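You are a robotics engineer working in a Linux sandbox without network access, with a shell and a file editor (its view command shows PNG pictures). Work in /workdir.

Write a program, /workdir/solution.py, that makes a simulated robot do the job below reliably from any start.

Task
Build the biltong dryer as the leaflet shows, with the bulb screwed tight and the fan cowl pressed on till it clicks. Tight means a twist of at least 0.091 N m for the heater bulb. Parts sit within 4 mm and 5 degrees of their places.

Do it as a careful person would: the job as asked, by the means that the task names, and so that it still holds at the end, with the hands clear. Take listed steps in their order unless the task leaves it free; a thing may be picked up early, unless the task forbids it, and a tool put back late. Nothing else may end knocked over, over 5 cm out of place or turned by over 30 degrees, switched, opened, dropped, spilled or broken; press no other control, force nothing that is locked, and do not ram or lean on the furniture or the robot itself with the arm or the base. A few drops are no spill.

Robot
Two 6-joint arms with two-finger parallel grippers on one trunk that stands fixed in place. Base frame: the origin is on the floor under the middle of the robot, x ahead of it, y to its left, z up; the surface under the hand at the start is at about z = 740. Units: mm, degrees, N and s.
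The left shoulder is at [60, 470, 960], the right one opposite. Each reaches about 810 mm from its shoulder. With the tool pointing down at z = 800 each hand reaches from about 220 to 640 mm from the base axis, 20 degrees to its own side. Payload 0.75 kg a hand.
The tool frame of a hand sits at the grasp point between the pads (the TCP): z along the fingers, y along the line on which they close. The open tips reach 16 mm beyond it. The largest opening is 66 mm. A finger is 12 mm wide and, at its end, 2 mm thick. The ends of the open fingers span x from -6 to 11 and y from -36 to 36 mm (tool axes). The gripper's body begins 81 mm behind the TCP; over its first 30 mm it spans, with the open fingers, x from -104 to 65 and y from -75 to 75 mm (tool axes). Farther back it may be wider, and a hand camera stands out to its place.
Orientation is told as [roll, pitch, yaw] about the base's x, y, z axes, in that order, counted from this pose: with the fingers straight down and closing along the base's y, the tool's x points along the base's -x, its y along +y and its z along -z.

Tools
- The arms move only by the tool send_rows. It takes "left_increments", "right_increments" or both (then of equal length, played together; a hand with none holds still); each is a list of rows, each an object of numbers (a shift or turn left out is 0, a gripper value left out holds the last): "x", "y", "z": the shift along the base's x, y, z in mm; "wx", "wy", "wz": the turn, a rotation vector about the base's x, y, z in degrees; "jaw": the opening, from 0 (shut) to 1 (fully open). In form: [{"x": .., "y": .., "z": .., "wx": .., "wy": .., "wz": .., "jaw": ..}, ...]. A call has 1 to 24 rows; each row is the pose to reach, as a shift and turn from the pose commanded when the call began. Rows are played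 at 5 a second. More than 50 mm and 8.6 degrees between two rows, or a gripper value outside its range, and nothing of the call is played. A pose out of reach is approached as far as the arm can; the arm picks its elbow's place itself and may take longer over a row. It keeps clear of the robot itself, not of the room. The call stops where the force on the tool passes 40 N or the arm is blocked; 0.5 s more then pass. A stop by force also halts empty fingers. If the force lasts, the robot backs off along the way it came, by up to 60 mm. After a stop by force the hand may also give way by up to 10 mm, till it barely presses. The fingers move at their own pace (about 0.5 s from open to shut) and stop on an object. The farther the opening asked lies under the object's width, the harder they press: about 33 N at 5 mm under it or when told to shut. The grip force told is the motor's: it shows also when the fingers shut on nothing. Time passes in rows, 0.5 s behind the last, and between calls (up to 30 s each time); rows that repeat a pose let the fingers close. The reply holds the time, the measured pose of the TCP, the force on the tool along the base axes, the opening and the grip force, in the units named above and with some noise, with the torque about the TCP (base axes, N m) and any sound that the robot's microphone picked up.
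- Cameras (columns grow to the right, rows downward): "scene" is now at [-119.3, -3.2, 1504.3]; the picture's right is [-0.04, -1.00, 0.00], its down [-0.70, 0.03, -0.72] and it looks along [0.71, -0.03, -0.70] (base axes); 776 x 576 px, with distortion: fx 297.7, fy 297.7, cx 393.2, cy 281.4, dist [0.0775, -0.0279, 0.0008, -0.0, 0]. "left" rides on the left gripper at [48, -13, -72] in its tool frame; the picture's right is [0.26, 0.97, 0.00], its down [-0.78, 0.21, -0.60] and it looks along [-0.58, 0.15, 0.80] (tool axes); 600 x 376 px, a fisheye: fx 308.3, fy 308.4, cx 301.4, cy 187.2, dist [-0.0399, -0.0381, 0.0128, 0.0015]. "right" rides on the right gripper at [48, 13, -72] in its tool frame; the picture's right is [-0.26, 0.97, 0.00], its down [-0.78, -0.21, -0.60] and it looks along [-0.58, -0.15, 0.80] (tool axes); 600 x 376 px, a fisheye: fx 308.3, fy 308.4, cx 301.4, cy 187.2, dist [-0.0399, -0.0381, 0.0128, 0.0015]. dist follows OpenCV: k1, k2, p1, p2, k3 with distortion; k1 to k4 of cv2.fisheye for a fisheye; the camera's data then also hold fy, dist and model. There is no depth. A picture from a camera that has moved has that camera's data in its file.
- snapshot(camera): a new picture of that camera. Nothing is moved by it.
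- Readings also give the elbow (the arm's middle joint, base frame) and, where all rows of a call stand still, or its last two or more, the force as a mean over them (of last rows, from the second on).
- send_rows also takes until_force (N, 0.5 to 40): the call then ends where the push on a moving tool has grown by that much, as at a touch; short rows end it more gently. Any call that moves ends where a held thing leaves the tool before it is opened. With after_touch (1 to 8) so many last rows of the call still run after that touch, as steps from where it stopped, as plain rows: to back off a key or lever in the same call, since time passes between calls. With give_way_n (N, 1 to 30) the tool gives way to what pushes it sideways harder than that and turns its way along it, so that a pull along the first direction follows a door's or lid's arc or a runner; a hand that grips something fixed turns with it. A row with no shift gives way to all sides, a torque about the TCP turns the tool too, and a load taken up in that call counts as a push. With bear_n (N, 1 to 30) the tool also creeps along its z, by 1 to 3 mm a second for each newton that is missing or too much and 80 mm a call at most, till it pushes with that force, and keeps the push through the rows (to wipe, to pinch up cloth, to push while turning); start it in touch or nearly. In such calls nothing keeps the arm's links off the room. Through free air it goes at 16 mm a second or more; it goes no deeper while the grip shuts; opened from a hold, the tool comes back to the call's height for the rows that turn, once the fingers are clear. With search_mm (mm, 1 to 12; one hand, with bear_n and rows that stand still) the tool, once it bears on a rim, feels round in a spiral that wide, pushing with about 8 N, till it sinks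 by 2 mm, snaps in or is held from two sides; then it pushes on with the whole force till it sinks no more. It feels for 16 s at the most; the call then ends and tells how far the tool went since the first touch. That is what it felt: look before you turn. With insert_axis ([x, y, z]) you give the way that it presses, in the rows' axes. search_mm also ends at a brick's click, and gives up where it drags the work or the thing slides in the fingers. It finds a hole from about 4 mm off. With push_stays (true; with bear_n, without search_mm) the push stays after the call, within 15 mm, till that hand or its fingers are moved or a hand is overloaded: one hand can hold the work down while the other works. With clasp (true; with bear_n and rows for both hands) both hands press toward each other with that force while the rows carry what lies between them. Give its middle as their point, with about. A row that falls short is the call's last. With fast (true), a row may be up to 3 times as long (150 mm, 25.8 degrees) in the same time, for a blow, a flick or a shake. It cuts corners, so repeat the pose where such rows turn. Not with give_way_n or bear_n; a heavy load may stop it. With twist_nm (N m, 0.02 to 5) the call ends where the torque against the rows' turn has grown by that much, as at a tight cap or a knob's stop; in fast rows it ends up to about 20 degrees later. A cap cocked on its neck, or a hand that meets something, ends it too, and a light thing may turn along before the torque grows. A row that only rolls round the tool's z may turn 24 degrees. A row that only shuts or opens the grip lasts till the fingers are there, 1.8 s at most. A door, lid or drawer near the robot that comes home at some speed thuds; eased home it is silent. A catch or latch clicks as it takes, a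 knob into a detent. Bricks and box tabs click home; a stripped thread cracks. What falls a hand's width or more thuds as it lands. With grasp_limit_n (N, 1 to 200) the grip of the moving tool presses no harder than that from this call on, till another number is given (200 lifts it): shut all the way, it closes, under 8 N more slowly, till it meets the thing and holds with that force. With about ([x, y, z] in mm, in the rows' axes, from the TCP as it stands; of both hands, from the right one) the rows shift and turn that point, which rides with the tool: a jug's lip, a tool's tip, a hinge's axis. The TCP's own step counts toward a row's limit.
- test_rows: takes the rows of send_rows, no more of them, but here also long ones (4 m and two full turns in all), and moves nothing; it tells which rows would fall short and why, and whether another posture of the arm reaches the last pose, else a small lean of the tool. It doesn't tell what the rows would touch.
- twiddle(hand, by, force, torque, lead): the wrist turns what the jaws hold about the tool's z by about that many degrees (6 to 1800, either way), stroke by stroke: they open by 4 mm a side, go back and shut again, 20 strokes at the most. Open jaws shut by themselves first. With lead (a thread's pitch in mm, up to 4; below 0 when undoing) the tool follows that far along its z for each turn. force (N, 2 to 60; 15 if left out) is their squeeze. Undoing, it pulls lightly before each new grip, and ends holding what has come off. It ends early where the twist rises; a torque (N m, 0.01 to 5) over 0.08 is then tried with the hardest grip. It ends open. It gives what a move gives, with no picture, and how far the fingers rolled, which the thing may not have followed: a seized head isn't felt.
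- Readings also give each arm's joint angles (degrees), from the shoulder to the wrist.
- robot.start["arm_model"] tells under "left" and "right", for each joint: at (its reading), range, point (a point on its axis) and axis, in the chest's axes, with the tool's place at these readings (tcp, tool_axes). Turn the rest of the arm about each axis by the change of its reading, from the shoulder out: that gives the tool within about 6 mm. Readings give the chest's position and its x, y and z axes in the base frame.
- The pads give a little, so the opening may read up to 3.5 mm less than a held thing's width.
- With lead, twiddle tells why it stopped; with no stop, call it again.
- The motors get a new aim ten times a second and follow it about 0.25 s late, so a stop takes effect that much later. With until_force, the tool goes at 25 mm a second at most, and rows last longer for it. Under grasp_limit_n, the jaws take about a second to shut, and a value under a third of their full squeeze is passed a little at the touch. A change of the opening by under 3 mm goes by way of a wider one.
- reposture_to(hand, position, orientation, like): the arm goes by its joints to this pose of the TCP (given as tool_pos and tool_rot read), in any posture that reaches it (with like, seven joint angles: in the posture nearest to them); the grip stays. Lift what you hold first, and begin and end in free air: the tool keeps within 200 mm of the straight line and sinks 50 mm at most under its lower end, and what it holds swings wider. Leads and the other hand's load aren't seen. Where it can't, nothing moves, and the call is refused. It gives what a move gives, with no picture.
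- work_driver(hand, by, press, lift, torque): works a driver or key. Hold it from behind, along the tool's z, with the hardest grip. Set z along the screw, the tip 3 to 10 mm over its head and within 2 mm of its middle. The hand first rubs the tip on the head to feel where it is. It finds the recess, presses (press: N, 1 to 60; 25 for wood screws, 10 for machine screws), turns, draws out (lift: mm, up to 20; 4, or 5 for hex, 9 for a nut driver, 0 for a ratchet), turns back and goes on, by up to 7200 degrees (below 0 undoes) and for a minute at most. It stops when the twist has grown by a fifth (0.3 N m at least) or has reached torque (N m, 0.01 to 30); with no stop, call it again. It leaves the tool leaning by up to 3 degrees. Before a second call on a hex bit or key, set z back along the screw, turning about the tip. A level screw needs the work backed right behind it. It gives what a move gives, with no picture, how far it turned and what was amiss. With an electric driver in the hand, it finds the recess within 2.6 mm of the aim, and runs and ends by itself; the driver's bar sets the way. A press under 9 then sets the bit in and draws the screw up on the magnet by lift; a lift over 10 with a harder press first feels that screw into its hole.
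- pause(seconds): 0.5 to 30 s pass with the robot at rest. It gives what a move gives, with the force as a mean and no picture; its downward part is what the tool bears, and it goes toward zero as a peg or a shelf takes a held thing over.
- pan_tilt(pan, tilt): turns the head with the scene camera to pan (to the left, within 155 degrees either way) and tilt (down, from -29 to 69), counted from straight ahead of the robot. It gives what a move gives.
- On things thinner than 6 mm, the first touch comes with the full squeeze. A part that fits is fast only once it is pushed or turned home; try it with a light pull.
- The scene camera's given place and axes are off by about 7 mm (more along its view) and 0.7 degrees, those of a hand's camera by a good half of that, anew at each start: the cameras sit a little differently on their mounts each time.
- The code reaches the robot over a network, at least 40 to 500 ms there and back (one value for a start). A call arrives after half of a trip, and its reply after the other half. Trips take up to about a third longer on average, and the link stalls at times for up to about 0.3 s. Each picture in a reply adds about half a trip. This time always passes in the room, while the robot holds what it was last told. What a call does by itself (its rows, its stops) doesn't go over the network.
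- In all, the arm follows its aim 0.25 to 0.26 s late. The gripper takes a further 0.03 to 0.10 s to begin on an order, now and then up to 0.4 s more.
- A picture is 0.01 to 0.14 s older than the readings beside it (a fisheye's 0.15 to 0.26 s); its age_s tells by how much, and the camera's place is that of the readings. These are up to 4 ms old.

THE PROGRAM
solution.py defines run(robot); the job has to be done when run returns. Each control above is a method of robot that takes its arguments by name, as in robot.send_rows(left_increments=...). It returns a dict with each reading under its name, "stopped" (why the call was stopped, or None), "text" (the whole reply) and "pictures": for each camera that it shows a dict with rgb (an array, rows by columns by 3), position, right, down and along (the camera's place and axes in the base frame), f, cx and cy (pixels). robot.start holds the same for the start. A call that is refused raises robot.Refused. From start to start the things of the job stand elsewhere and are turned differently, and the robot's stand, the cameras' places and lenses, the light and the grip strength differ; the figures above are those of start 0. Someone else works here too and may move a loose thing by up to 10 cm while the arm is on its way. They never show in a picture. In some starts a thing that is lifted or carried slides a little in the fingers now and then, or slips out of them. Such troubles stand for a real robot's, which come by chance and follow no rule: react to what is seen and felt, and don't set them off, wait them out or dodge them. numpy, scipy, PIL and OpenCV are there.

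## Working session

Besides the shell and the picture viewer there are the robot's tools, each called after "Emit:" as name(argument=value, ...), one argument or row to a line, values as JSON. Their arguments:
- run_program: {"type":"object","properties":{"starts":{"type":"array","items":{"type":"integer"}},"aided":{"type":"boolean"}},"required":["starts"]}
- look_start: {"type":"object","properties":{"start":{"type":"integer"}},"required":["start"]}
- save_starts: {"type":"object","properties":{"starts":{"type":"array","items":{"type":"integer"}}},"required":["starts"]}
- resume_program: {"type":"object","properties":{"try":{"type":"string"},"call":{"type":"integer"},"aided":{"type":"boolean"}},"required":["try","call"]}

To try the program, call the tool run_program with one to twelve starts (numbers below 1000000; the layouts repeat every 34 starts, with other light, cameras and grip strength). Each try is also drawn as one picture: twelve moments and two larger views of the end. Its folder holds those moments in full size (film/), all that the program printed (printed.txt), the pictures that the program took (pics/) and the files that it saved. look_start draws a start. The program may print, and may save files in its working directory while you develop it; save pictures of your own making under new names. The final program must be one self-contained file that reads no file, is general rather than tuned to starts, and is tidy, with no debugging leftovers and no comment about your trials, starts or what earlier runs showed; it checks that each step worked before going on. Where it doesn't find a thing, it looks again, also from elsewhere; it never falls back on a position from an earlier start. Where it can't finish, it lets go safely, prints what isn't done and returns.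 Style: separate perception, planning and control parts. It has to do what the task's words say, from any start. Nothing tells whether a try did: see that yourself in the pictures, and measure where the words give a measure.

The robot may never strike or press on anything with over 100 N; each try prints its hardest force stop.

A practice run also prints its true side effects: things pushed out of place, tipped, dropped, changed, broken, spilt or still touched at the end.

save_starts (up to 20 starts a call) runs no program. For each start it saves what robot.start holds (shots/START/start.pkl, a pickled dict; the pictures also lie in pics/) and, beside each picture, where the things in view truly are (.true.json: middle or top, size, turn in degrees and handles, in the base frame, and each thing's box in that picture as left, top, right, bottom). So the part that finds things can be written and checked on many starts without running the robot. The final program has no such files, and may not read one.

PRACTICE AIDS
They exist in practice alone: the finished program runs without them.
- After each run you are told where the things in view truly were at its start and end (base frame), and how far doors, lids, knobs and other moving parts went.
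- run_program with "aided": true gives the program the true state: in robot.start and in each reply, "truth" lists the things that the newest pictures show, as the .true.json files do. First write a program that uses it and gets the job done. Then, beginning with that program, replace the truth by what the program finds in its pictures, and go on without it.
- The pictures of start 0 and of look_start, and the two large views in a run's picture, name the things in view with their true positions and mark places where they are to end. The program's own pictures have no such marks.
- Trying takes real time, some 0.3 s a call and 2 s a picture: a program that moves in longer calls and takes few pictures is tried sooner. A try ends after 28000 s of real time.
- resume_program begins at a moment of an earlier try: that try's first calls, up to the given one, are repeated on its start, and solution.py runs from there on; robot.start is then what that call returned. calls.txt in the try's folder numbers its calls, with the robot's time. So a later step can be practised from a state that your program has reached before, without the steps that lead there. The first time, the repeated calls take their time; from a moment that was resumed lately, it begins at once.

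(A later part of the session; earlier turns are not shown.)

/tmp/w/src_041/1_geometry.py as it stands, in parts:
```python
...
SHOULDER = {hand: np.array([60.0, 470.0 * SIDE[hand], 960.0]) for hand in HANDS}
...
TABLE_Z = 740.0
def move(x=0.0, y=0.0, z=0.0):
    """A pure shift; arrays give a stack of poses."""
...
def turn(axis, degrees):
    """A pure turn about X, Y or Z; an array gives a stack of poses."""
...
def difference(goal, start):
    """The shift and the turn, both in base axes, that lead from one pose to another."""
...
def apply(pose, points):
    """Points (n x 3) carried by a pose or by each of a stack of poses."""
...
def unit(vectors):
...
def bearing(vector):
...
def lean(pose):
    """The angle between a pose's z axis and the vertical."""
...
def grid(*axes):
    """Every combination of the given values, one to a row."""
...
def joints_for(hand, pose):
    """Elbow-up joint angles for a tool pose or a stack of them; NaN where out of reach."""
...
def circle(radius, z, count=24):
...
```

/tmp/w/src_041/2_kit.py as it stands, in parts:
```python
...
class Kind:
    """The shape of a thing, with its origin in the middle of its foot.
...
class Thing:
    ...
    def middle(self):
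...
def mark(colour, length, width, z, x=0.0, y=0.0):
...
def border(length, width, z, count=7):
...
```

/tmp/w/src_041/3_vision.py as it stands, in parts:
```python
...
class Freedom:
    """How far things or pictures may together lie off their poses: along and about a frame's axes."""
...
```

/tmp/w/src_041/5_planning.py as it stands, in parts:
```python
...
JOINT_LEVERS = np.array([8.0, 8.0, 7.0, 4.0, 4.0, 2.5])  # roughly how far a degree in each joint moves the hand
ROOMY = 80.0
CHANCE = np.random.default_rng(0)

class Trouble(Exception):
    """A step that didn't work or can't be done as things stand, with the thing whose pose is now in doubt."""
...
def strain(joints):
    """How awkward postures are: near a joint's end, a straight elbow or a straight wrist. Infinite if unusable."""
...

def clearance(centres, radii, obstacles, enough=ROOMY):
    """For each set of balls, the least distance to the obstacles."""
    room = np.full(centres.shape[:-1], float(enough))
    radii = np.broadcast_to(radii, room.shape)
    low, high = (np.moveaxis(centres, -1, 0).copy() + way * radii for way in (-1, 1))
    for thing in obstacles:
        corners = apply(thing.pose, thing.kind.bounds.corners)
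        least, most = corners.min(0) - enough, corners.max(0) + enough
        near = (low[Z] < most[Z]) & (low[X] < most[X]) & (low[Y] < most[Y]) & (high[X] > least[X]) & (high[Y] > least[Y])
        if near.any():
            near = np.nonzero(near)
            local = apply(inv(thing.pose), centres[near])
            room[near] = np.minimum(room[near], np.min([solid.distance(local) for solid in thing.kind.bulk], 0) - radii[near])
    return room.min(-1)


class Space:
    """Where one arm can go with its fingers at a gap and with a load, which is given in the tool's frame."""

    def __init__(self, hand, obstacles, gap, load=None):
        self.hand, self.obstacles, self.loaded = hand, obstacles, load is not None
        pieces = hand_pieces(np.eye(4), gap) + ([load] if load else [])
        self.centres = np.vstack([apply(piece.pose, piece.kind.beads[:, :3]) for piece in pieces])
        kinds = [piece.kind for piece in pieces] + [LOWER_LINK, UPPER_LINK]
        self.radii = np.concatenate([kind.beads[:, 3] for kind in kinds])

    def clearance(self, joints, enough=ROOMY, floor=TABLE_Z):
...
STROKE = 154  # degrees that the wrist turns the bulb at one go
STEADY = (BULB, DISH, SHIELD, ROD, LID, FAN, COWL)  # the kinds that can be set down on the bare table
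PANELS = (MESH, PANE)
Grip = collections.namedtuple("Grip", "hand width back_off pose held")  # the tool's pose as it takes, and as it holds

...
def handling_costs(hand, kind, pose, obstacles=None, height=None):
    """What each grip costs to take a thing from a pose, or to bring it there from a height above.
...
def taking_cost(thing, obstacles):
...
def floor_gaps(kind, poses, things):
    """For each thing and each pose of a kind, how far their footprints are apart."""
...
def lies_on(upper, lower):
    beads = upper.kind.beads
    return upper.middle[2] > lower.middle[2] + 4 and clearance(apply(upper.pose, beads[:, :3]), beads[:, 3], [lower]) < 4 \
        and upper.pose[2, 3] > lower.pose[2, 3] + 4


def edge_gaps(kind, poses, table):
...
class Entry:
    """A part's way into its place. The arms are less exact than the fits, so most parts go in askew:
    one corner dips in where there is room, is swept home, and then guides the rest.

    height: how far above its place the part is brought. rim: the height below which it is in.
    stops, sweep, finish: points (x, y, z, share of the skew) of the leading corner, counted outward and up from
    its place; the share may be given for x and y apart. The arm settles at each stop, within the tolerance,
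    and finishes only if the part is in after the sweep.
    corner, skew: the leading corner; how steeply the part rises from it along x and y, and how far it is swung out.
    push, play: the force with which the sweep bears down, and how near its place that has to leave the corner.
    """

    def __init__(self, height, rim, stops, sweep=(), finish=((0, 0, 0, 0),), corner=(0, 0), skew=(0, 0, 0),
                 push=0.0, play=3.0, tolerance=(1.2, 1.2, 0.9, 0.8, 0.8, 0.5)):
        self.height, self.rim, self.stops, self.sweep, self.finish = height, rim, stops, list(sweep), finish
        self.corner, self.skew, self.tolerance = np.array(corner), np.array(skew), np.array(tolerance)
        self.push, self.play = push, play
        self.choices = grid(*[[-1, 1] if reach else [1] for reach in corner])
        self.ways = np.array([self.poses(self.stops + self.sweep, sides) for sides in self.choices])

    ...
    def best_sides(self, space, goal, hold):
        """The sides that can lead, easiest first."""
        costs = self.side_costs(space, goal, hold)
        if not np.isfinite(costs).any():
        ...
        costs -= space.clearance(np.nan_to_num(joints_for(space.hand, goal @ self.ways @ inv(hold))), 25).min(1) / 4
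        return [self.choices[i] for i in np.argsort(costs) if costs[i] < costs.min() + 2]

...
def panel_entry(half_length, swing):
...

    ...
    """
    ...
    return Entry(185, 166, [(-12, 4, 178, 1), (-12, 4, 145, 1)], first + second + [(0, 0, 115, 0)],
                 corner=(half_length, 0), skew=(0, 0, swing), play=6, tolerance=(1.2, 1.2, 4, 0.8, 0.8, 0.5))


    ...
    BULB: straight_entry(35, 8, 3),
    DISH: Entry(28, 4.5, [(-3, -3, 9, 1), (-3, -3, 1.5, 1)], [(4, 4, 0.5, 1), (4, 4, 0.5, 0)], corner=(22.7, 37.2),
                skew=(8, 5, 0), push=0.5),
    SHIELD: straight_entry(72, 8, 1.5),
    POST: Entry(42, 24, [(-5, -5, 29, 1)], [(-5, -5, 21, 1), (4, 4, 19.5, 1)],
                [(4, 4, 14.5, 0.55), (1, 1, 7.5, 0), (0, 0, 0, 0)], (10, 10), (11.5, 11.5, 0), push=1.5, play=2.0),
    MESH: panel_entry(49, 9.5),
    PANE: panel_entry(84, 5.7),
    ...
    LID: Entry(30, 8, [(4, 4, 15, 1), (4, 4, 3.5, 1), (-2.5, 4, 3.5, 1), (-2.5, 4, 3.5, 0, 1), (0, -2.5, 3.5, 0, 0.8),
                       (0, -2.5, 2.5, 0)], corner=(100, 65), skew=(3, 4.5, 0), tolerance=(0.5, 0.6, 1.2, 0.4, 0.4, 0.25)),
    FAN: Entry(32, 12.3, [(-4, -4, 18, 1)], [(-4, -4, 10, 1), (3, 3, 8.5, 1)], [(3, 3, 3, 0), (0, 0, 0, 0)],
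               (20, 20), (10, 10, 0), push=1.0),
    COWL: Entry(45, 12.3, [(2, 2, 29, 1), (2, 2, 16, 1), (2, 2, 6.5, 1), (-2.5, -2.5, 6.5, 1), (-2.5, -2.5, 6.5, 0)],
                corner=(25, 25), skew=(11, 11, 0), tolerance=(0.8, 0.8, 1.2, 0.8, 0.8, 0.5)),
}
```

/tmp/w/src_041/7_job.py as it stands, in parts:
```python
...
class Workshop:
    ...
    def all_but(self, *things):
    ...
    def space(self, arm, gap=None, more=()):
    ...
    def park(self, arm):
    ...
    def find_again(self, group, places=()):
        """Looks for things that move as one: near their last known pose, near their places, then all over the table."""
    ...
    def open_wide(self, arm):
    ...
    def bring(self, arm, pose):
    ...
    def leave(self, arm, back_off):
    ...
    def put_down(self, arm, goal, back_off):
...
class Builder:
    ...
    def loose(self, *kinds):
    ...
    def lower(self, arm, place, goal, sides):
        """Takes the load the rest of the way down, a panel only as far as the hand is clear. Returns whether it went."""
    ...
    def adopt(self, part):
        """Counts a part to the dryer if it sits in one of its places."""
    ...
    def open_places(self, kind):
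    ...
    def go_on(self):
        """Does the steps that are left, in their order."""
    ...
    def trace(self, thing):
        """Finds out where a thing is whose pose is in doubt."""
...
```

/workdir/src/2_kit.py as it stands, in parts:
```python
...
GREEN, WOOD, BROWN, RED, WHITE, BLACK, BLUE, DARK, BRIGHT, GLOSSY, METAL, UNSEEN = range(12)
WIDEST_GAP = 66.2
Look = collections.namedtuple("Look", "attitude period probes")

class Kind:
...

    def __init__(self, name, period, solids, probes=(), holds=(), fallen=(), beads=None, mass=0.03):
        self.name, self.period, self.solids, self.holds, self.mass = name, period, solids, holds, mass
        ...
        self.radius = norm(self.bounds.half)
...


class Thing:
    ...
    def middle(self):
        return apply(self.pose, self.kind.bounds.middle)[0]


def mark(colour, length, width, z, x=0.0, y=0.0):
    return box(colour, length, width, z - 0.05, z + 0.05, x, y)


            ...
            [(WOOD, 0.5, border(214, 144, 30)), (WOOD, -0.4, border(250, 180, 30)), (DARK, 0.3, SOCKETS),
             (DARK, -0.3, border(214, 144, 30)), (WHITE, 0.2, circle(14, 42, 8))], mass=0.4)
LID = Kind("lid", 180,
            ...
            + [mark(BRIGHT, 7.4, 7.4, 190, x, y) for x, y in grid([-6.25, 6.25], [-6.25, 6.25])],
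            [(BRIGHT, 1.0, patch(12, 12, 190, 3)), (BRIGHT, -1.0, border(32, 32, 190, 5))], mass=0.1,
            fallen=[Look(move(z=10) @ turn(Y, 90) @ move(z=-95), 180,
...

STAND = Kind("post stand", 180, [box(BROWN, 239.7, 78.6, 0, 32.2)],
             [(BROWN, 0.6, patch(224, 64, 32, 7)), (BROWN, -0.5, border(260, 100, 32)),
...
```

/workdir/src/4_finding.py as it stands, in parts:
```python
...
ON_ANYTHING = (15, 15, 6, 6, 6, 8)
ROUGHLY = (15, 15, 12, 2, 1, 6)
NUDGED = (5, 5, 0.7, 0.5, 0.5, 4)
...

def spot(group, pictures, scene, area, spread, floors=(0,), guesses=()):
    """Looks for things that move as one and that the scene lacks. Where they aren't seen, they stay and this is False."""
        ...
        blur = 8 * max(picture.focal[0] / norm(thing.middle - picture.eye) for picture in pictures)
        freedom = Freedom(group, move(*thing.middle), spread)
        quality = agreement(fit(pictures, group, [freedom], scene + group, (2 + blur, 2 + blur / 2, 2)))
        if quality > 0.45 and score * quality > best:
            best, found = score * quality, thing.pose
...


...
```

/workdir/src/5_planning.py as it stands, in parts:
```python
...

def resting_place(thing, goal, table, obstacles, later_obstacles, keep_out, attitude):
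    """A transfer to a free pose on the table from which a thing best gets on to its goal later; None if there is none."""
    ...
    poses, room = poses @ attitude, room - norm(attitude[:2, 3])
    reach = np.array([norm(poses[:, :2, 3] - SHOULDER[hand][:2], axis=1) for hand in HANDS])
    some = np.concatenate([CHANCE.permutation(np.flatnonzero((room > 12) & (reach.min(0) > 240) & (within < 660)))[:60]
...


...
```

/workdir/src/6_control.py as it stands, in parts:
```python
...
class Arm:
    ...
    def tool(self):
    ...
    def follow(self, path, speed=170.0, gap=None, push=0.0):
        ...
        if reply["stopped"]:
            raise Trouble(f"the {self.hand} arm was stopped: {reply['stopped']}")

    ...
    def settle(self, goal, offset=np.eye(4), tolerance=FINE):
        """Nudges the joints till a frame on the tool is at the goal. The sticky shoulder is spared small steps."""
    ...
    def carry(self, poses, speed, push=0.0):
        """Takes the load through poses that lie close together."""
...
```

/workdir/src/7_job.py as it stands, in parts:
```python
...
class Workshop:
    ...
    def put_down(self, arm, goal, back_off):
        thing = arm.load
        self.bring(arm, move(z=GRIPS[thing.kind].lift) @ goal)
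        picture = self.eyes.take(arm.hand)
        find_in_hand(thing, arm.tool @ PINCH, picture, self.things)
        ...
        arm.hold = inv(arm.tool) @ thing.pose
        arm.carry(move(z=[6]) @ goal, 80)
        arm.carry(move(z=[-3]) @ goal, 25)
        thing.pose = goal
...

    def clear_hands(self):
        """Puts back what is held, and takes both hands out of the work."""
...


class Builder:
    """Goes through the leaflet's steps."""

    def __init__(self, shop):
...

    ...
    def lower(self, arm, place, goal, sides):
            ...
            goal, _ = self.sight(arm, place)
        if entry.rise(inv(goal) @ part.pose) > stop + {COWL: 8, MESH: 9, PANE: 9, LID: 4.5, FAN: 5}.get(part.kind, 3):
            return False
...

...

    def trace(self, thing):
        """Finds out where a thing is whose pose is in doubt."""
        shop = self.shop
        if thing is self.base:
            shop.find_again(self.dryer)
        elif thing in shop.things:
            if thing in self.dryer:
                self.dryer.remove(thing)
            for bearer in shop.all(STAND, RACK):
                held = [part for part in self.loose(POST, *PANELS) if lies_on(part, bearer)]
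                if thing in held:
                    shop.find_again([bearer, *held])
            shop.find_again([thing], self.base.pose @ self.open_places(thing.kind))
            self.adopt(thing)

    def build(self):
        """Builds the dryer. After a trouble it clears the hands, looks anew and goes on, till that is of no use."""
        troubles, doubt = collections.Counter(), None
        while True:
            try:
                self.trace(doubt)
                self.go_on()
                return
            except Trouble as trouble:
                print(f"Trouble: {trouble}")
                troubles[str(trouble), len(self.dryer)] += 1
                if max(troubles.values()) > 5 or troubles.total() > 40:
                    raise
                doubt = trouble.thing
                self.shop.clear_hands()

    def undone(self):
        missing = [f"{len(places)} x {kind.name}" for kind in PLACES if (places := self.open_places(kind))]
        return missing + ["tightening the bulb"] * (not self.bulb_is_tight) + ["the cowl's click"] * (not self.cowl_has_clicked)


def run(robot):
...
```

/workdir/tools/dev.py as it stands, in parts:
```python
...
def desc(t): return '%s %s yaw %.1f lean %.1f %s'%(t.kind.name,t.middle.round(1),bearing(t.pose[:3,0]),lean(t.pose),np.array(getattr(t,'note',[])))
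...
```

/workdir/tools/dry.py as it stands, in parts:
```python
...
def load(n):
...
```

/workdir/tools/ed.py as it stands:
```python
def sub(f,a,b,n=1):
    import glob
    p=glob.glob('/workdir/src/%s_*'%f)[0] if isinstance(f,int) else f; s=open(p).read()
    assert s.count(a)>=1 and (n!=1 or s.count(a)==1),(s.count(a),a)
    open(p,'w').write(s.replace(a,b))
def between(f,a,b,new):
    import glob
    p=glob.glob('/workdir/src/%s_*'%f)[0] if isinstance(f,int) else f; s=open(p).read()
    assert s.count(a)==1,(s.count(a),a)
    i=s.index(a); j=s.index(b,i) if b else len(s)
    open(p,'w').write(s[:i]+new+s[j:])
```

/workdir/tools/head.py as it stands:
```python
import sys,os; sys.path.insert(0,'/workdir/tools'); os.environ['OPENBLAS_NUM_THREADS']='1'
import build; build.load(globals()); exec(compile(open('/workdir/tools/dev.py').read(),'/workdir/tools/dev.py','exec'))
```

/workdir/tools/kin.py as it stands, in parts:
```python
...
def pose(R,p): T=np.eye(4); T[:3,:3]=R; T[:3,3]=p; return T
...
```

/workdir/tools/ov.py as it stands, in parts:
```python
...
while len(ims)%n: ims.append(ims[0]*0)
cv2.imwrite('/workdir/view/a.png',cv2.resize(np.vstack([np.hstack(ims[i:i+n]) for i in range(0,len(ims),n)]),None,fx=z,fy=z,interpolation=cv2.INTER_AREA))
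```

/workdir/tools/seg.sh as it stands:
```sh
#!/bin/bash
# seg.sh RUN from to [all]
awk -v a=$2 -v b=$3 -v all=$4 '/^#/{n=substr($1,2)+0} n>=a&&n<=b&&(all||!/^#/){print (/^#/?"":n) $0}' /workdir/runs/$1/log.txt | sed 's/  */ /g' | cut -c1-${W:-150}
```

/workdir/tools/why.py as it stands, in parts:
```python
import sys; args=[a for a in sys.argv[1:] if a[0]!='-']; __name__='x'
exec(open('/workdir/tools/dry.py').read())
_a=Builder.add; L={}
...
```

```bash
cd /workdir; cat > /tmp/w/e1.py <<'E'
exec(open('/workdir/tools/ed.py').read())
# kit: masses, clearance moved here
sub(2,'beads=None, mass=0.03)','beads=None, mass=0.04)')
sub(2,'(WHITE, 0.2, circle(14, 42, 8))], mass=0.4)','(WHITE, 0.2, circle(14, 42, 8))], mass=0.25)')
sub(2,'border(32, 32, 190, 5))], mass=0.1,','border(32, 32, 190, 5))], mass=0.115,')
s=open('/workdir/src/5_planning.py').read()
i=s.index('def clearance(centres'); j=s.index('class Space:')
cl=s[i:j]; open('/workdir/src/5_planning.py','w').write(s[:i]+s[j:])
sub(2,'def mark(colour,',cl+'def mark(colour,')
sub(5,'ROOMY = 80.0\n','')
sub(2,'WIDEST_GAP = 66.2\n','WIDEST_GAP, ROOMY = 66.2, 80.0\n')
sub(2,'''        return apply(self.pose, self.kind.bounds.middle)[0]
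''','''        return apply(self.pose, self.kind.bounds.middle)[0]

    @property
    def beads(self):
        return apply(self.pose, self.kind.beads[:, :3]), self.kind.beads[:, 3]
''')
sub(5,'''    beads = upper.kind.beads
    return upper.middle[2] > lower.middle[2] + 4 and clearance(apply(upper.pose, beads[:, :3]), beads[:, 3], [lower]) < 4 \\
        and upper.pose[2, 3] > lower.pose[2, 3] + 4
''','''    return min(upper.middle[2] - lower.middle[2], upper.pose[2, 3] - lower.pose[2, 3]) > 4 > clearance(*upper.beads, [lower])
''')
sub(5,'np.vstack([apply(piece.pose, piece.kind.beads[:, :3]) for piece in pieces])','np.vstack([piece.beads[0] for piece in pieces])')
# spot: plausibility
sub(4,'''def spot(group''','''def could_lie_there(thing, scene):
    """Whether a thing at its pose rests on something, and isn't a known thing seen once more."""
    centres, radii = thing.beads
    twins = [other for other in scene if other.kind is thing.kind and np.all(np.abs(other.middle - thing.middle) < (7, 7, 20))]
    return min(clearance(centres, radii, scene), (centres[:, 2] - radii).min() - TABLE_Z) < 6 and not twins


def spot(group''')
sub(4,'''        if quality > 0.45 and score * quality > best:''','''        if quality > (0.55 if thing.kind in STEADY else 0.45) and score * quality > best and could_lie_there(thing, scene):''')
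sub(5,'''STEADY = (BULB, DISH, SHIELD, ROD, LID, FAN, COWL)  # the kinds that can be set down on the bare table
PANELS = (MESH, PANE)
''','')
sub(2,'''STAND = Kind("post stand"''','''STEADY = (BULB, DISH, SHIELD, ROD, LID, FAN, COWL)  # the kinds that stand firmly on the bare table
PANELS = (MESH, PANE)

STAND = Kind("post stand"''')
sub(2,'''}

STEADY''','''}
STEADY''')
# entries
sub(5,'''    push, play: the force with which the sweep bears down, and how near its place that has to leave the corner.
''','''    push, play: the force with which the sweep bears down, and how near its place that has to leave the corner.
    proud: how far above its place the part may still seem to be when it is in.
''')
sub(5,'push=0.0, play=3.0, tolerance','push=0.0, play=3.0, proud=3.0, tolerance')
sub(5,'self.push, self.play = push, play','self.push, self.play, self.proud = push, play, proud')
sub(5,'''        """The sides that can lead, easiest first."""''','''        """The sides that can lead, easiest first. A sweep that bears down goes best away from the shoulder."""''')
sub(5,'''        return [self.choices[i] for i in np.argsort(costs) if costs[i] < costs.min() + 2]''','''        costs -= self.push * self.choices @ (unit(goal[:2, 3] - SHOULDER[space.hand][:2]) @ goal[:2, :2])
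        return [self.choices[i] for i in np.argsort(costs) if costs[i] < costs.min() + 2.5]''')
sub(5,'play=6, tolerance','play=6, proud=9, tolerance')
between(5,'    DISH: Entry(28','    SHIELD: straight','''    DISH: Entry(28, 4.5, [(-3, -3, 9, 1), (-3, -3, 1.5, 1), (1.5, 1.5, 1.5, 1), (1.5, 1.5, 1.5, 0)],
                corner=(22.7, 37.2), skew=(8, 5, 0), proud=2.6, tolerance=(0.8, 0.8, 0.9, 0.8, 0.8, 0.5)),
''')
between(5,'    POST: Entry(42','    MESH: panel_entry','''    POST: Entry(42, 24, [(-5, -5, 29, 1), (-5, -5, 21, 1)], [(4, 4, 19.5, 1)],
                [(4, 4, 14.5, 0.55), (1, 1, 7.5, 0), (0, 0, 0, 0)], (10, 10), (11.5, 11.5, 0), push=1.5, proud=6),
''')
sub(5,'skew=(3, 4.5, 0), tolerance','skew=(3, 4.5, 0), proud=4.5,\n               tolerance')
sub(5,'(10, 10, 0), push=1.0)','(10, 10, 0), push=1.0, proud=5)')
sub(5,'skew=(11, 11, 0), tolerance','skew=(11, 11, 0), proud=8, tolerance')
sub(7,'stop + {COWL: 8, MESH: 9, PANE: 9, LID: 4.5, FAN: 5}.get(part.kind, 3)','stop + entry.proud')
E
python /tmp/w/e1.py; cat src/1_geometry.py | head -120; tools/seg.sh 041_start106 0 2000 | grep -E "TAKE|TROUBLE|REFOUND|TRUTH|INJECT|ASIDE" | head -40
```

```text
"""Builds the biltong dryer with two soft arms and three cameras.

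The file has six parts: geometry, the kit, perception, planning, control and the job.
Lengths are in mm and angles in degrees; a pose is a 4 x 4 matrix in the robot's base frame.
"""
import collections
import contextlib
import itertools

import cv2
import numpy as np
from numpy.linalg import inv, norm
from scipy.optimize import least_squares, linear_sum_assignment
from scipy.sparse import csr_matrix
from scipy.sparse.csgraph import dijkstra
from scipy.spatial import ConvexHull
from scipy.spatial.transform import Rotation

# ======================================================================================
# Geometry
# ======================================================================================

X, Y, Z = range(3)
HANDS = ("left", "right")
SIDE = {"left": 1, "right": -1}
SHOULDER = {hand: np.array([60.0, 470.0 * SIDE[hand], 960.0]) for hand in HANDS}
UPPER_ARM, FOREARM, HAND_LENGTH, ELBOW_KINK = 305.86, 300.0, 199.76, 11.23
JOINT_LOW = np.array([-175.0, -104.0, 2.0, -175.0, -105.0, -175.0])
JOINT_HIGH = np.array([175.0, 70.0, 178.0, 175.0, 126.0, 175.0])
FINGERS_DOWN = np.diag([-1.0, 1.0, -1.0, 1.0])
TABLE_Z = 740.0


def move(x=0.0, y=0.0, z=0.0):
    """A pure shift; arrays give a stack of poses."""
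    position = np.stack(np.broadcast_arrays(x, y, z), -1)
    pose = np.tile(np.eye(4), position.shape[:-1] + (1, 1))
    pose[..., :3, 3] = position
    return pose


def turn(axis, degrees):
    """A pure turn about X, Y or Z; an array gives a stack of poses."""
    angle = np.radians(degrees)
    pose = np.tile(np.eye(4), np.shape(angle) + (1, 1))
    i, j = (axis + 1) % 3, (axis + 2) % 3
    pose[..., i, i] = pose[..., j, j] = np.cos(angle)
    pose[..., j, i] = np.sin(angle)
    pose[..., i, j] = -np.sin(angle)
    return pose


def from_twist(twist):
    """The pose for a shift and a rotation vector."""
    pose = move(*twist[:3])
    pose[:3, :3] = cv2.Rodrigues(np.radians(twist[3:]))[0]
    return pose


def to_twist(pose):
    return np.r_[pose[:3, 3], Rotation.from_matrix(pose[:3, :3]).as_rotvec(degrees=True)]


def difference(goal, start):
    """The shift and the turn, both in base axes, that lead from one pose to another."""
    return np.r_[goal[:3, 3] - start[:3, 3], to_twist(goal @ inv(start))[3:]]


def displaced(pose, twist):
    """The inverse of difference: the pose shifted, and turned about its own origin."""
    return move(*pose[:3, 3]) @ from_twist(np.asarray(twist, float)) @ move(*-pose[:3, 3]) @ pose


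def apply(pose, points):
    """Points (n x 3) carried by a pose or by each of a stack of poses."""
    return points @ np.swapaxes(pose[..., :3, :3], -1, -2) + pose[..., None, :3, 3]


def unit(vectors):
    return vectors / np.maximum(norm(vectors, axis=-1, keepdims=True), 1e-12)


def bearing(vector):
    return np.degrees(np.arctan2(vector[..., 1], vector[..., 0]))


def wrap(degrees, period=360.0):
    return (degrees + period / 2) % period - period / 2


def lean(pose):
    """The angle between a pose's z axis and the vertical."""
    return np.degrees(np.arccos(np.clip(np.abs(pose[..., 2, 2]), 0, 1)))


def grid(*axes):
    """Every combination of the given values, one to a row."""
    return np.stack(np.meshgrid(*axes, indexing="ij"), -1).reshape(-1, len(axes)).astype(float)


def link_poses(hand, joints):
    """Frames of the waist, upper arm, elbow, forearm, wrist and tool."""
    q = np.moveaxis(joints, -1, 0)
    sign = -SIDE[hand]
    waist = move(*SHOULDER[hand]) @ turn(Z, sign * q[0])
    upper = waist @ turn(Y, q[1] + ELBOW_KINK)
    elbow = upper @ move(z=UPPER_ARM) @ turn(Y, q[2] - ELBOW_KINK)
    fore = elbow @ turn(Z, sign * q[3])
    wrist = fore @ move(z=FOREARM) @ turn(Y, q[4])
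    return waist, upper, elbow, fore, wrist, wrist @ turn(Z, sign * q[5]) @ move(z=HAND_LENGTH)


def tool_pose(hand, joints):
    return link_poses(hand, joints)[-1]


def joints_for(hand, pose):
    """Elbow-up joint angles for a tool pose or a stack of them; NaN where out of reach."""
    wrist = pose[..., :3, 3] - pose[..., :3, 2] * HAND_LENGTH - SHOULDER[hand]
    cosine = (np.sum(wrist ** 2, -1) - UPPER_ARM ** 2 - FOREARM ** 2) / (2 * UPPER_ARM * FOREARM)
42ASIDE dish [324.3 88.5 750.6] yaw -65.2 lean 2.6 [0.7 0.81]
42TAKE dish [324.3 88.5 750.6] yaw -65.2 lean 2.6 [0.7 0.81] left tilt 14 roll -2
59TAKE base [546.8 18.9 763.9] yaw 4.2 lean 0.0 [0.66 0.93] left tilt 45 roll 0
77TAKE post [ 546.3 -366.8 844.9] yaw 80.9 lean 0.1 [] right tilt 75 roll 0
86INJECT post [ 547.5 -364.1 893.6] yaw -8.7 lean 0.9 []
87TROUBLE the post slipped out of the fingers
98REFOUND post stand [ 560.3 -277.7 755.9] yaw 81.1 lean 0.1 [0.7 0.55]
98 TRUTH None
105TROUBLE the left hand has no place to look from
105TROUBLE the left hand has no place to look from
105TROUBLE the left hand has no place to look from
105TROUBLE the left hand has no place to look from
105TROUBLE the left hand has no place to look from
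105TROUBLE the left hand has no place to look from
143REFOUND post [644. -50.3 744.2] yaw 56.9 lean 82.3 [0.87 0.49]
143 TRUTH [634.0, -49.0, 750.0] yaw 172.0 tilt 90
143TAKE post [ 564.9 -247.9 844.8] yaw 81.1 lean 0.1 [] right tilt 37 roll 0
151INJECT post [457.7 -78.7 960. ] yaw 5.9 lean 4.6 []
152TROUBLE the post slipped out of the fingers
163REFOUND post stand [ 560.9 -277.8 756. ] yaw 81.1 lean 0.1 [0.7 0.66]
163 TRUTH None
169REFOUND post [ 554.2 -306.5 844.6] yaw 79.6 lean 1.0 [0.74 0.49]
169 TRUTH [550.0, -308.0, 845.0] yaw -99.0 tilt 0
169TAKE post [ 574.8 -188.8 844.8] yaw 81.1 lean 0.1 [] right tilt 45 roll 0
177INJECT post [ 579.1 -184.7 896.1] yaw -99.4 lean 0.9 []
178TROUBLE the post slipped out of the fingers
190REFOUND post stand [ 560.6 -277.8 756. ] yaw 81.0 lean 0.1 [0.7 0.63]
190 TRUTH None
197REFOUND post [638.4 -56. 753.4] yaw -34.7 lean 86.8 [0.74 0.47]
197 TRUTH [634.0, -49.0, 750.0] yaw 172.0 tilt 90
197TAKE post [ 553.8 -306.5 844.6] yaw 79.5 lean 1.0 [0.74 0.49] right tilt 45 roll 0
266TROUBLE the post doesn't go in
268TROUBLE the right arm doesn't reach the place
269TROUBLE the right arm doesn't reach the place
273TROUBLE the right arm was stopped: stopped in row 9 (right hand): the force on the tool passed its limit at 40 N (the readings are from after the s
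278TROUBLE the right arm was stopped: stopped in row 13 (right hand): the force on the tool passed its limit at 40 N (the readings are from after the 
283TROUBLE the right arm was stopped: stopped in row 9 (right hand): the force on the tool passed its limit at 40 N (the readings are from after the s
283TAKE post [ 555.5 -308.6 871.8] yaw -5.8 lean 2.7 [0.74 0.49] right tilt 45 roll -1
283TROUBLE a hand is still full
288TROUBLE the right arm was stopped: stopped in row 9 (right hand): the force on the tool passed its limit at 40 N (the readings are from after the s
```

```bash
cd /workdir; cat > /tmp/w/e2.py <<'E'
exec(open('/workdir/tools/ed.py').read())
sub(4,'ROUGHLY = ','LEVEL = (15, 15, 3, 0.5, 0.5, 8)\nROUGHLY = ')
sub(4,'''        freedom = Freedom(group, move(*thing.middle), spread)
        quality''','''        alone = spread is ON_ANYTHING and clearance(*thing.beads, scene) > 6
        freedom = Freedom(group, move(*thing.middle), LEVEL if alone else spread)
        quality''')
between(5,'def resting_place(','    reach = np.array([norm(poses','''def free_poses(kind, attitude, table, things):
    """Poses of a kind all over the table, and the room that each has round it."""
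    x, y, yaw = grid(*[np.arange(low, high, 20) for low, high in WORK_AREA.T], np.arange(0, kind.period or 360, 15)).T
    poses = move(x, y, TABLE_Z) @ turn(Z, yaw)
    room = np.minimum(floor_gaps(kind, poses, things).min(0), edge_gaps(kind, poses, table))
    return poses @ attitude, room - norm(attitude[:2, 3])


def refuge(space, kind, hold, table):
    """A free pose on the table where a hand can stand its load, just as it holds it."""
    poses, room = free_poses(kind, np.eye(4), table, space.obstacles)
    some = CHANCE.permutation(np.flatnonzero(room > 12))[:1500]
    poses = poses[some] @ turn(Z, kind.period * CHANCE.integers(4, size=len(some)))
    tools = poses @ inv(hold)
    joints = joints_for(space.hand, np.stack([tools, tools @ move(z=-60), move(z=GRIPS[kind].lift) @ tools]))
    costs = strain(joints).max(0) - np.minimum(room[some], 60) / 20
    for i in np.argsort(costs)[:300]:
        if np.isfinite(costs[i]) and space.clearance(joints[:, i], 15, TABLE_Z - 12).min() > 10:
            return poses[i]
    raise Trouble(f"there is no place to put the {kind.name} down")


def resting_place(thing, goal, table, obstacles, later_obstacles, keep_out, attitude):
    """A transfer to a free pose on the table from which a thing best gets on to its goal later; None if there is none."""
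    kind, grips = thing.kind, GRIPS[thing.kind]
    poses, room = free_poses(kind, attitude, table, obstacles + keep_out)
''')
between(7,'    def clear_hands(self):','\n\nclass Builder','''    def unload(self, arm, last_try):
        """Stands the load on the table, or puts it back: a panel has to go back, unless that keeps failing."""
        kind, goal = arm.load.kind, arm.refuge
        if (kind in PANELS) == last_try:
            goal = refuge(Space(arm.hand, self.all_but(arm.load), arm.gap + OPEN_TO_LEAVE), kind, arm.hold, self.table)
        self.put_down(arm, goal, 60)

    def clear_hands(self):
        """Puts down what is held, and takes both hands out of the work."""
        for arm in sorted(self.arms.values(), key=lambda arm: (bool(arm.load), -arm.tool[2, 3])):
            for last_try in (False, False, True):
                with contextlib.suppress(Trouble):
                    if arm.load and arm.load.middle[2] > (arm.origin @ move(*arm.load.kind.bounds.middle))[2, 3] + 10:
                        self.unload(arm, last_try)
                    elif arm.load or self.space(arm).clearance(arm.joints) < 20:
                        self.leave(arm, 30)
                    self.park(arm)
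                    self.open_wide(arm)
                    break
''')
sub(7,'''arm.load and arm.load.middle[2] > (arm.origin @ move(*arm.load.kind.bounds.middle))[2, 3] + 10''','''arm.load and arm.load.kind is not BASE and norm(difference(arm.load.pose, arm.refuge)[:3]) > 10''')
sub(7,'''        arm.carry(move(z=[6]) @ goal, 80)
''','''        arm.settle(above, arm.hold, COARSE)
        arm.carry(move(z=[6]) @ goal, 80)
''')
sub(7,'''        thing = arm.load
        self.bring(arm, move(z=GRIPS[thing.kind].lift) @ goal)
''','''        thing, above = arm.load, move(z=GRIPS[arm.load.kind].lift) @ goal
        self.bring(arm, above)
''')
between(7,'    def trace(self, thing):','    def undone','''    def trace(self, thing):
        """Finds out where a thing is whose pose is in doubt. What it stood in may have been moved with it."""
        shop = self.shop
        for bearer in shop.all(STAND, RACK):
            held = [part for part in self.loose(POST, *PANELS) if lies_on(part, bearer) and lean(part.pose) < 10]
            if thing is bearer:
                shop.find_again([bearer, *held])
            elif thing in held:
                seat = inv(bearer.pose) @ thing.pose
                shop.find_again([bearer, *(part for part in held if part is not thing)])
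                thing.pose = bearer.pose @ seat
        if thing is self.base:
            shop.find_again(self.dryer)
        elif thing in shop.all(*PLACES):
            if thing in self.dryer:
                self.dryer.remove(thing)
            shop.find_again([thing], self.base.pose @ self.open_places(thing.kind))
            self.adopt(thing)

    def build(self):
        """Builds the dryer. After a trouble it clears the hands, looks anew and goes on, till that is of no use."""
        troubles, doubt = collections.Counter(), None
        while True:
            try:
                self.trace(doubt)
                self.go_on()
                return
            except (Trouble, ValueError) as trouble:
                print(f"Trouble: {trouble}")
                troubles[str(trouble), len(self.dryer)] += 1
                if max(troubles.values()) > 5 or troubles.total() > 40:
                    raise Trouble(str(trouble)) from trouble
                doubt = getattr(trouble, "thing", None)
                self.shop.clear_hands()

''')
sub(6,'''raise Trouble(f"the {self.hand} arm was stopped: {reply['stopped']}")''','''raise Trouble(f"the {self.hand} arm met something")''')
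E
python /tmp/w/e2.py; (python tools/dry.py 12 16 & python tools/dry.py 20 3; wait); ls -d runs/*start{12,46,80,16,50,84,20,54,88}
```

```text
20 33s @343,68,5 bulbR1 dishR6 rod>3 dishR7 shieR1 rod>7 postR4 postR2 postR1 postR2 meshL0 meshL1 paneL1 paneL5 rodL0 rodR2 rodR3 lidL0 fanR4 cowlL2
12 34s lid>0 cowl>0 dish>1 @399,56,77 post>0 bulbR5 dishL5 dishR6 shieR1 postL2 postR4 postR0 postR1 meshL1 meshL7 paneL2 paneL5 rodL9 rodR12 rod>19 rodR3 lidL1 fanR5 cowlL2
3 28s cowl>0 @402,69,-11 bulbL1 rod>2 dishR6 dishR8 shieR2 postR4 postR4 postR1 postR3 meshL1 meshL9 paneL4 paneL10 rodR2 rodR4 rodR9 lidL1 fanR5 cowlL2
16 41s @428,215,83 bulb>1 bulbL0 dishL5 dishL6 shie>0 shieL0 postL4 postL6 postR3 postR4 meshL1 meshL1 paneL2 paneL4 rodL2 rod>4 rodL1 !(the rod can't be taken anywhere) FAILED
runs/025_start12
runs/035_start16
runs/035_start20
runs/040_start80
runs/040_start84
runs/040_start88ls: cannot access 'runs/*start46': No such file or directory
ls: cannot access 'runs/*start50': No such file or directory
ls: cannot access 'runs/*start54': No such file or directory
```

```bash
cd /workdir; cat > /tmp/w/plan.py <<'E'
import sys; A=sys.argv[1:]; sys.argv=sys.argv[:1]
exec(open('/workdir/tools/dry.py').read())
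ims=[]
for n in A:
    b=load(int(n) if n.isdigit() else n); s=b.shop; S=.55
    im=np.full((int(900*S),int(1500*S),3),255,np.uint8)
    P=lambda p: np.round(np.c_[(750-p[:,1])*S,(900-p[:,0])*S]).astype(np.int32)
    cv2.polylines(im,[cv2.convexHull(P(s.table.corners))],True,(0,160,0),1)
    for h in HANDS:
        c=tuple(P(SHOULDER[h][None])[0].tolist()); cv2.circle(im,c,4,(0,0,255),-1)
        for r in (600,700): cv2.circle(im,c,int(r*S),(200,200,255),1)
    for t in s.things:
        for so in t.kind.bulk: cv2.polylines(im,[cv2.convexHull(P(apply(t.pose,so.corners)))],True,(0,0,0),1)
        if t.kind not in (POST,MESH,PANE): cv2.putText(im,t.kind.name[:5],tuple(P(t.middle[None])[0].tolist()),0,.4,(255,0,0))
        if t.kind is ROD:
            o=s.all_but(t); print(n,desc(t),'reach',[int(norm(t.middle[:2]-SHOULDER[h][:2])) for h in HANDS],'cost %.1f'%taking_cost(t,o),'no posts %.1f'%taking_cost(t,[x for x in o if x.kind not in (POST,MESH,PANE)]),'free %.1f'%taking_cost(t,[]))
    ims.append(im)
cv2.imwrite('/workdir/view/a.png',np.vstack(ims))
E
python /tmp/w/plan.py 12 16 20
```

```text
12 rod [ 336.2 -139.5  743.8] yaw -80.1 lean 0.1 [0.84 0.98] reach [669, 430] cost 0.1 no posts 0.1 free 0.1
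12 rod [ 688.4 -144.7  745.5] yaw -66.3 lean 1.2 [0.83 0.98] reach [879, 707] cost 19.8 no posts 18.5 free 16.9
12 rod [605.6 -79.3 744.1] yaw 77.4 lean 0.5 [0.76 0.95] reach [774, 671] cost 7.4 no posts 4.4 free 1.5
16 rod [ 612.1 -211.8  744.2] yaw -83.5 lean 0.2 [0.83 0.97] reach [877, 609] cost 3.1 no posts 3.1 free 3.1
16 rod [593.4 236.7 744.4] yaw -37.6 lean 0.1 [0.79 0.97] reach [582, 885] cost 0.2 no posts 0.2 free 0.1
16 rod [603.6 -45.4 743.7] yaw 86.5 lean 0.5 [0.73 0.76] reach [749, 689] cost inf no posts inf free 4.4
20 rod [ 259.3 -208.6  761.4] yaw -46.1 lean 0.4 [0.84 0.94] reach [707, 328] cost 0.0 no posts 0.0 free 0.0
20 rod [ 477.1 -227.4  743.3] yaw 78.4 lean 0.4 [0.79 0.94] reach [812, 482] cost 2.0 no posts 0.3 free 0.2
20 rod [620.   40.5 744.6] yaw 1.6 lean 0.4 [0.74 0.94] reach [705, 757] cost 5.9 no posts 5.9 free 3.5
```

View /workdir/view/a.png

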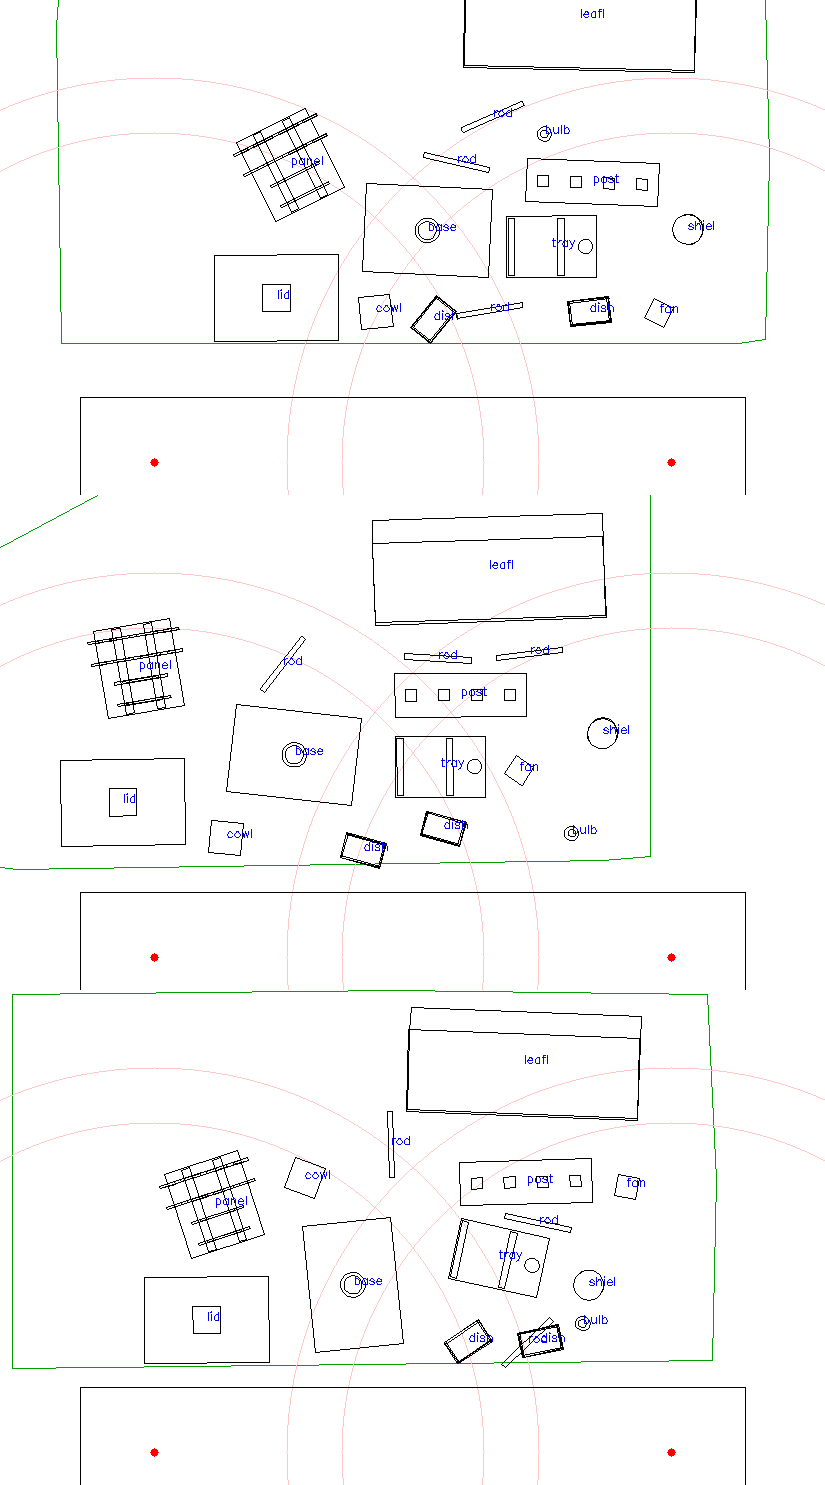

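```bash
cd /workdir; cat > /tmp/w/skew.py <<'E'
import sys; sys.argv=sys.argv[:1]
exec(open('/workdir/tools/dry.py').read())
g=GRIPS[ROD]; base=g.poses.copy(); xs=np.repeat([-45,-25,0,25,45],base.shape[1]//5); rolls=[0,-39,-30,-21,-14,-7,7,14,21,30,39]*2
for n,k in ((12,1),(12,2),(16,2),(16,0),(20,2)):
    b=load(n); s=b.shop; t=s.all(ROD)[k]; o=[x for x in s.all_but(t) if x.kind not in (POST,MESH,PANE,BULB)]
    out=[]
    for sk in (-45,-30,-15,0,15,30,45):
        g.poses=move(x=xs)@turn(Z,sk)@move(x=-xs)@base; g.widths[:]=9.5+abs(sk)/2.5
        c=np.array([handling_costs(h,ROD,t.pose,o) for h in HANDS]); i=np.unravel_index(c.argmin(),c.shape)
        out.append('%d: %.1f r%d x%d'%(sk,c.min(),rolls[i[1]],xs[i[2]]))
    print(n,k,' | '.join(out))
E
python /tmp/w/skew.py; grep -h "TAKE rod" runs/03[6-9]*/log.txt runs/04*/log.txt | awk '{print $NF}' | sort -n | uniq -c | tr '\n' ' '; grep -B12 "missed the rod" runs/03[6-9]*/log.txt runs/04*/log.txt | grep -E "TAKE|missed" | cut -c1-150
```

```text
12 1 -45: 6.0 r-7 x-45 | -30: 11.6 r-21 x-25 | -15: 12.6 r-30 x-45 | 0: 18.5 r-39 x45 | 15: 13.5 r-30 x45 | 30: 9.0 r-21 x45 | 45: 4.3 r-7 x45
12 2 -45: 5.2 r7 x-45 | -30: 5.3 r7 x-45 | -15: 5.5 r0 x-25 | 0: 4.4 r0 x-45 | 15: 6.1 r-7 x-45 | 30: 9.4 r-14 x-45 | 45: 11.7 r-21 x-45
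16 2 -45: inf r0 x-45 | -30: inf r0 x-45 | -15: inf r0 x-45 | 0: inf r0 x-45 | 15: inf r0 x-45 | 30: inf r0 x-45 | 45: inf r0 x-45
16 0 -45: 1.3 r0 x45 | -30: 0.2 r0 x-45 | -15: 0.6 r0 x-45 | 0: 3.1 r7 x45 | 15: 4.3 r7 x45 | 30: 3.2 r7 x45 | 45: 1.5 r0 x45
20 2 -45: 3.0 r0 x-45 | -30: 3.2 r0 x-45 | -15: 4.0 r0 x45 | 0: 5.9 r-7 x-45 | 15: 8.0 r-14 x-45 | 30: 10.9 r-21 x-45 | 45: 12.6 r21 x45
      1 -38       3 -13      11 -6      47 0       4 6       1 13       1 20 runs/037_start35/log.txt-TAKE rod [392.8 581.3 746.3] yaw 14.4 lean 0.0 [0.91 0.97] left tilt 0 roll 0
runs/037_start35/log.txt:TROUBLE the fingers missed the rod
runs/040_start74/log.txt:TROUBLE the fingers missed the rod
runs/040_start80/log.txt:TROUBLE the fingers missed the rod
```

```bash
cd /workdir; cat > /tmp/w/skew2.py <<'E'
import sys; sys.argv=sys.argv[:1]
exec(open('/workdir/tools/dry.py').read())
b=load(16); s=b.shop; t=s.all(ROD)[2]; o=s.all(STAND,LEAFLET); print((inv(s.all(STAND)[0].pose)@t.pose)[:3,3], bearing((inv(s.all(STAND)[0].pose)@t.pose)[:3,0]))
G=grid([-55,-45,45,55],range(-60,61,15),range(-21,22,7),np.arange(-60,61,7.5),[0,180]); x,sk,roll,tilt,fl=G.T
c,sn=np.cos(np.radians(tilt)),abs(np.sin(np.radians(tilt)))
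T=t.pose@move(x,0,5)@turn(Z,sk)@turn(X,roll)@move(z=7*c+5*sn-4)@turn(Z,fl)@FINGERS_DOWN@turn(Y,tilt)@inv(PINCH)
for h in HANDS:
    J=joints_for(h,T); st=strain(J); ok=np.flatnonzero(np.isfinite(st))
    room=np.array([Space(h,o,23.5+abs(sk[i])/4).clearance(J[i],20,700) for i in ok])
    for lim in (3,6,20):
        k=np.argsort(-room+100*(st[ok]>lim))[:3]
        for j in k: print(h,lim,G[ok[j]],'strain %.1f room %.1f'%(st[ok[j]],room[j]),J[ok[j]].round())
E
python /tmp/w/skew2.py; ls shots/16 shots/16/pics; python - <<'E'
import json,glob
for f in glob.glob('/workdir/shots/16/pics/*scene*true.json'):
    d=json.load(open(f)); d=d if isinstance(d,list) else d.get('things',d)
    for t in d:
        if 'rod' in t['name'] or 'stand' in t['name']: print({k:v for k,v in t.items() if k!='box'})
E
```

```text
[ 41.08 -66.78  -1.37] -3.83158538966357
left 3 [ 55.  60.  21. -45. 180.] strain 3.6 room -7.7 [ 36.  66.  51.  43.  19. -24.]
left 3 [ 55.  60.  14. -45. 180.] strain 3.8 room -10.2 [38. 66. 51. 23. 18. -9.]
left 3 [55. 60. 21. 45.  0.] strain 3.6 room -10.2 [ 36.  66.  54.  46.  18. 153.]
left 6 [ 55.  60.  21. -45. 180.] strain 3.6 room -7.7 [ 36.  66.  51.  43.  19. -24.]
left 6 [ 55.  60.  14. -45. 180.] strain 3.8 room -10.2 [38. 66. 51. 23. 18. -9.]
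left 6 [55. 60. 21. 45.  0.] strain 3.6 room -10.2 [ 36.  66.  54.  46.  18. 153.]
left 20 [ 55.  60.  21. -45. 180.] strain 3.6 room -7.7 [ 36.  66.  51.  43.  19. -24.]
left 20 [ 55.  60.  14. -45. 180.] strain 3.8 room -10.2 [38. 66. 51. 23. 18. -9.]
left 20 [55. 60. 21. 45.  0.] strain 3.6 room -10.2 [ 36.  66.  54.  46.  18. 153.]
right 3 [-45.  -60.   21.  -22.5   0. ] strain 1.6 room -1.1 [29. 65. 46. 24. 48. -6.]
right 3 [-55.  -60.   21.  -22.5   0. ] strain 1.0 room -1.8 [28. 63. 49. 25. 47. -8.]
right 3 [-45.  -60.   14.  -22.5   0. ] strain 1.7 room -2.7 [32. 64. 45. 14. 48.  0.]
right 6 [-45.  -60.   21.  -22.5   0. ] strain 1.6 room -1.1 [29. 65. 46. 24. 48. -6.]
right 6 [-55.  -60.   21.  -22.5   0. ] strain 1.0 room -1.8 [28. 63. 49. 25. 47. -8.]
right 6 [-45.  -60.   14.  -22.5   0. ] strain 1.7 room -2.7 [32. 64. 45. 14. 48.  0.]
right 20 [-45.  -60.   21.  -22.5   0. ] strain 1.6 room -1.1 [29. 65. 46. 24. 48. -6.]
right 20 [-55.  -60.   21.  -22.5   0. ] strain 1.0 room -1.8 [28. 63. 49. 25. 47. -8.]
right 20 [-45.  -60.   14.  -22.5   0. ] strain 1.7 room -2.7 [32. 64. 45. 14. 48.  0.]
shots/16:
pics
start.pkl

shots/16/pics:
000_left.json
000_left.png
000_left.true.json
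000_right.json
000_right.png
000_right.true.json
000_scene.json
000_scene.png
000_scene.true.json
{'name': 'hanging rod', 'centre': [593.0, 233.0, 745.0], 'size': [122.0, 10.0, 10.0], 'yaw': -38.0, 'tilt': 0, 'foot_top_z': [740.0, 750.0]}
{'name': 'hanging rod', 'centre': [609.0, -216.0, 745.0], 'size': [122.0, 10.0, 10.0], 'yaw': -84.0, 'tilt': 0, 'foot_top_z': [740.0, 750.0]}
{'name': 'hanging rod', 'centre': [601.0, -50.0, 745.0], 'size': [122.0, 10.0, 10.0], 'yaw': -94.0, 'tilt': 0, 'foot_top_z': [740.0, 750.0]}
```

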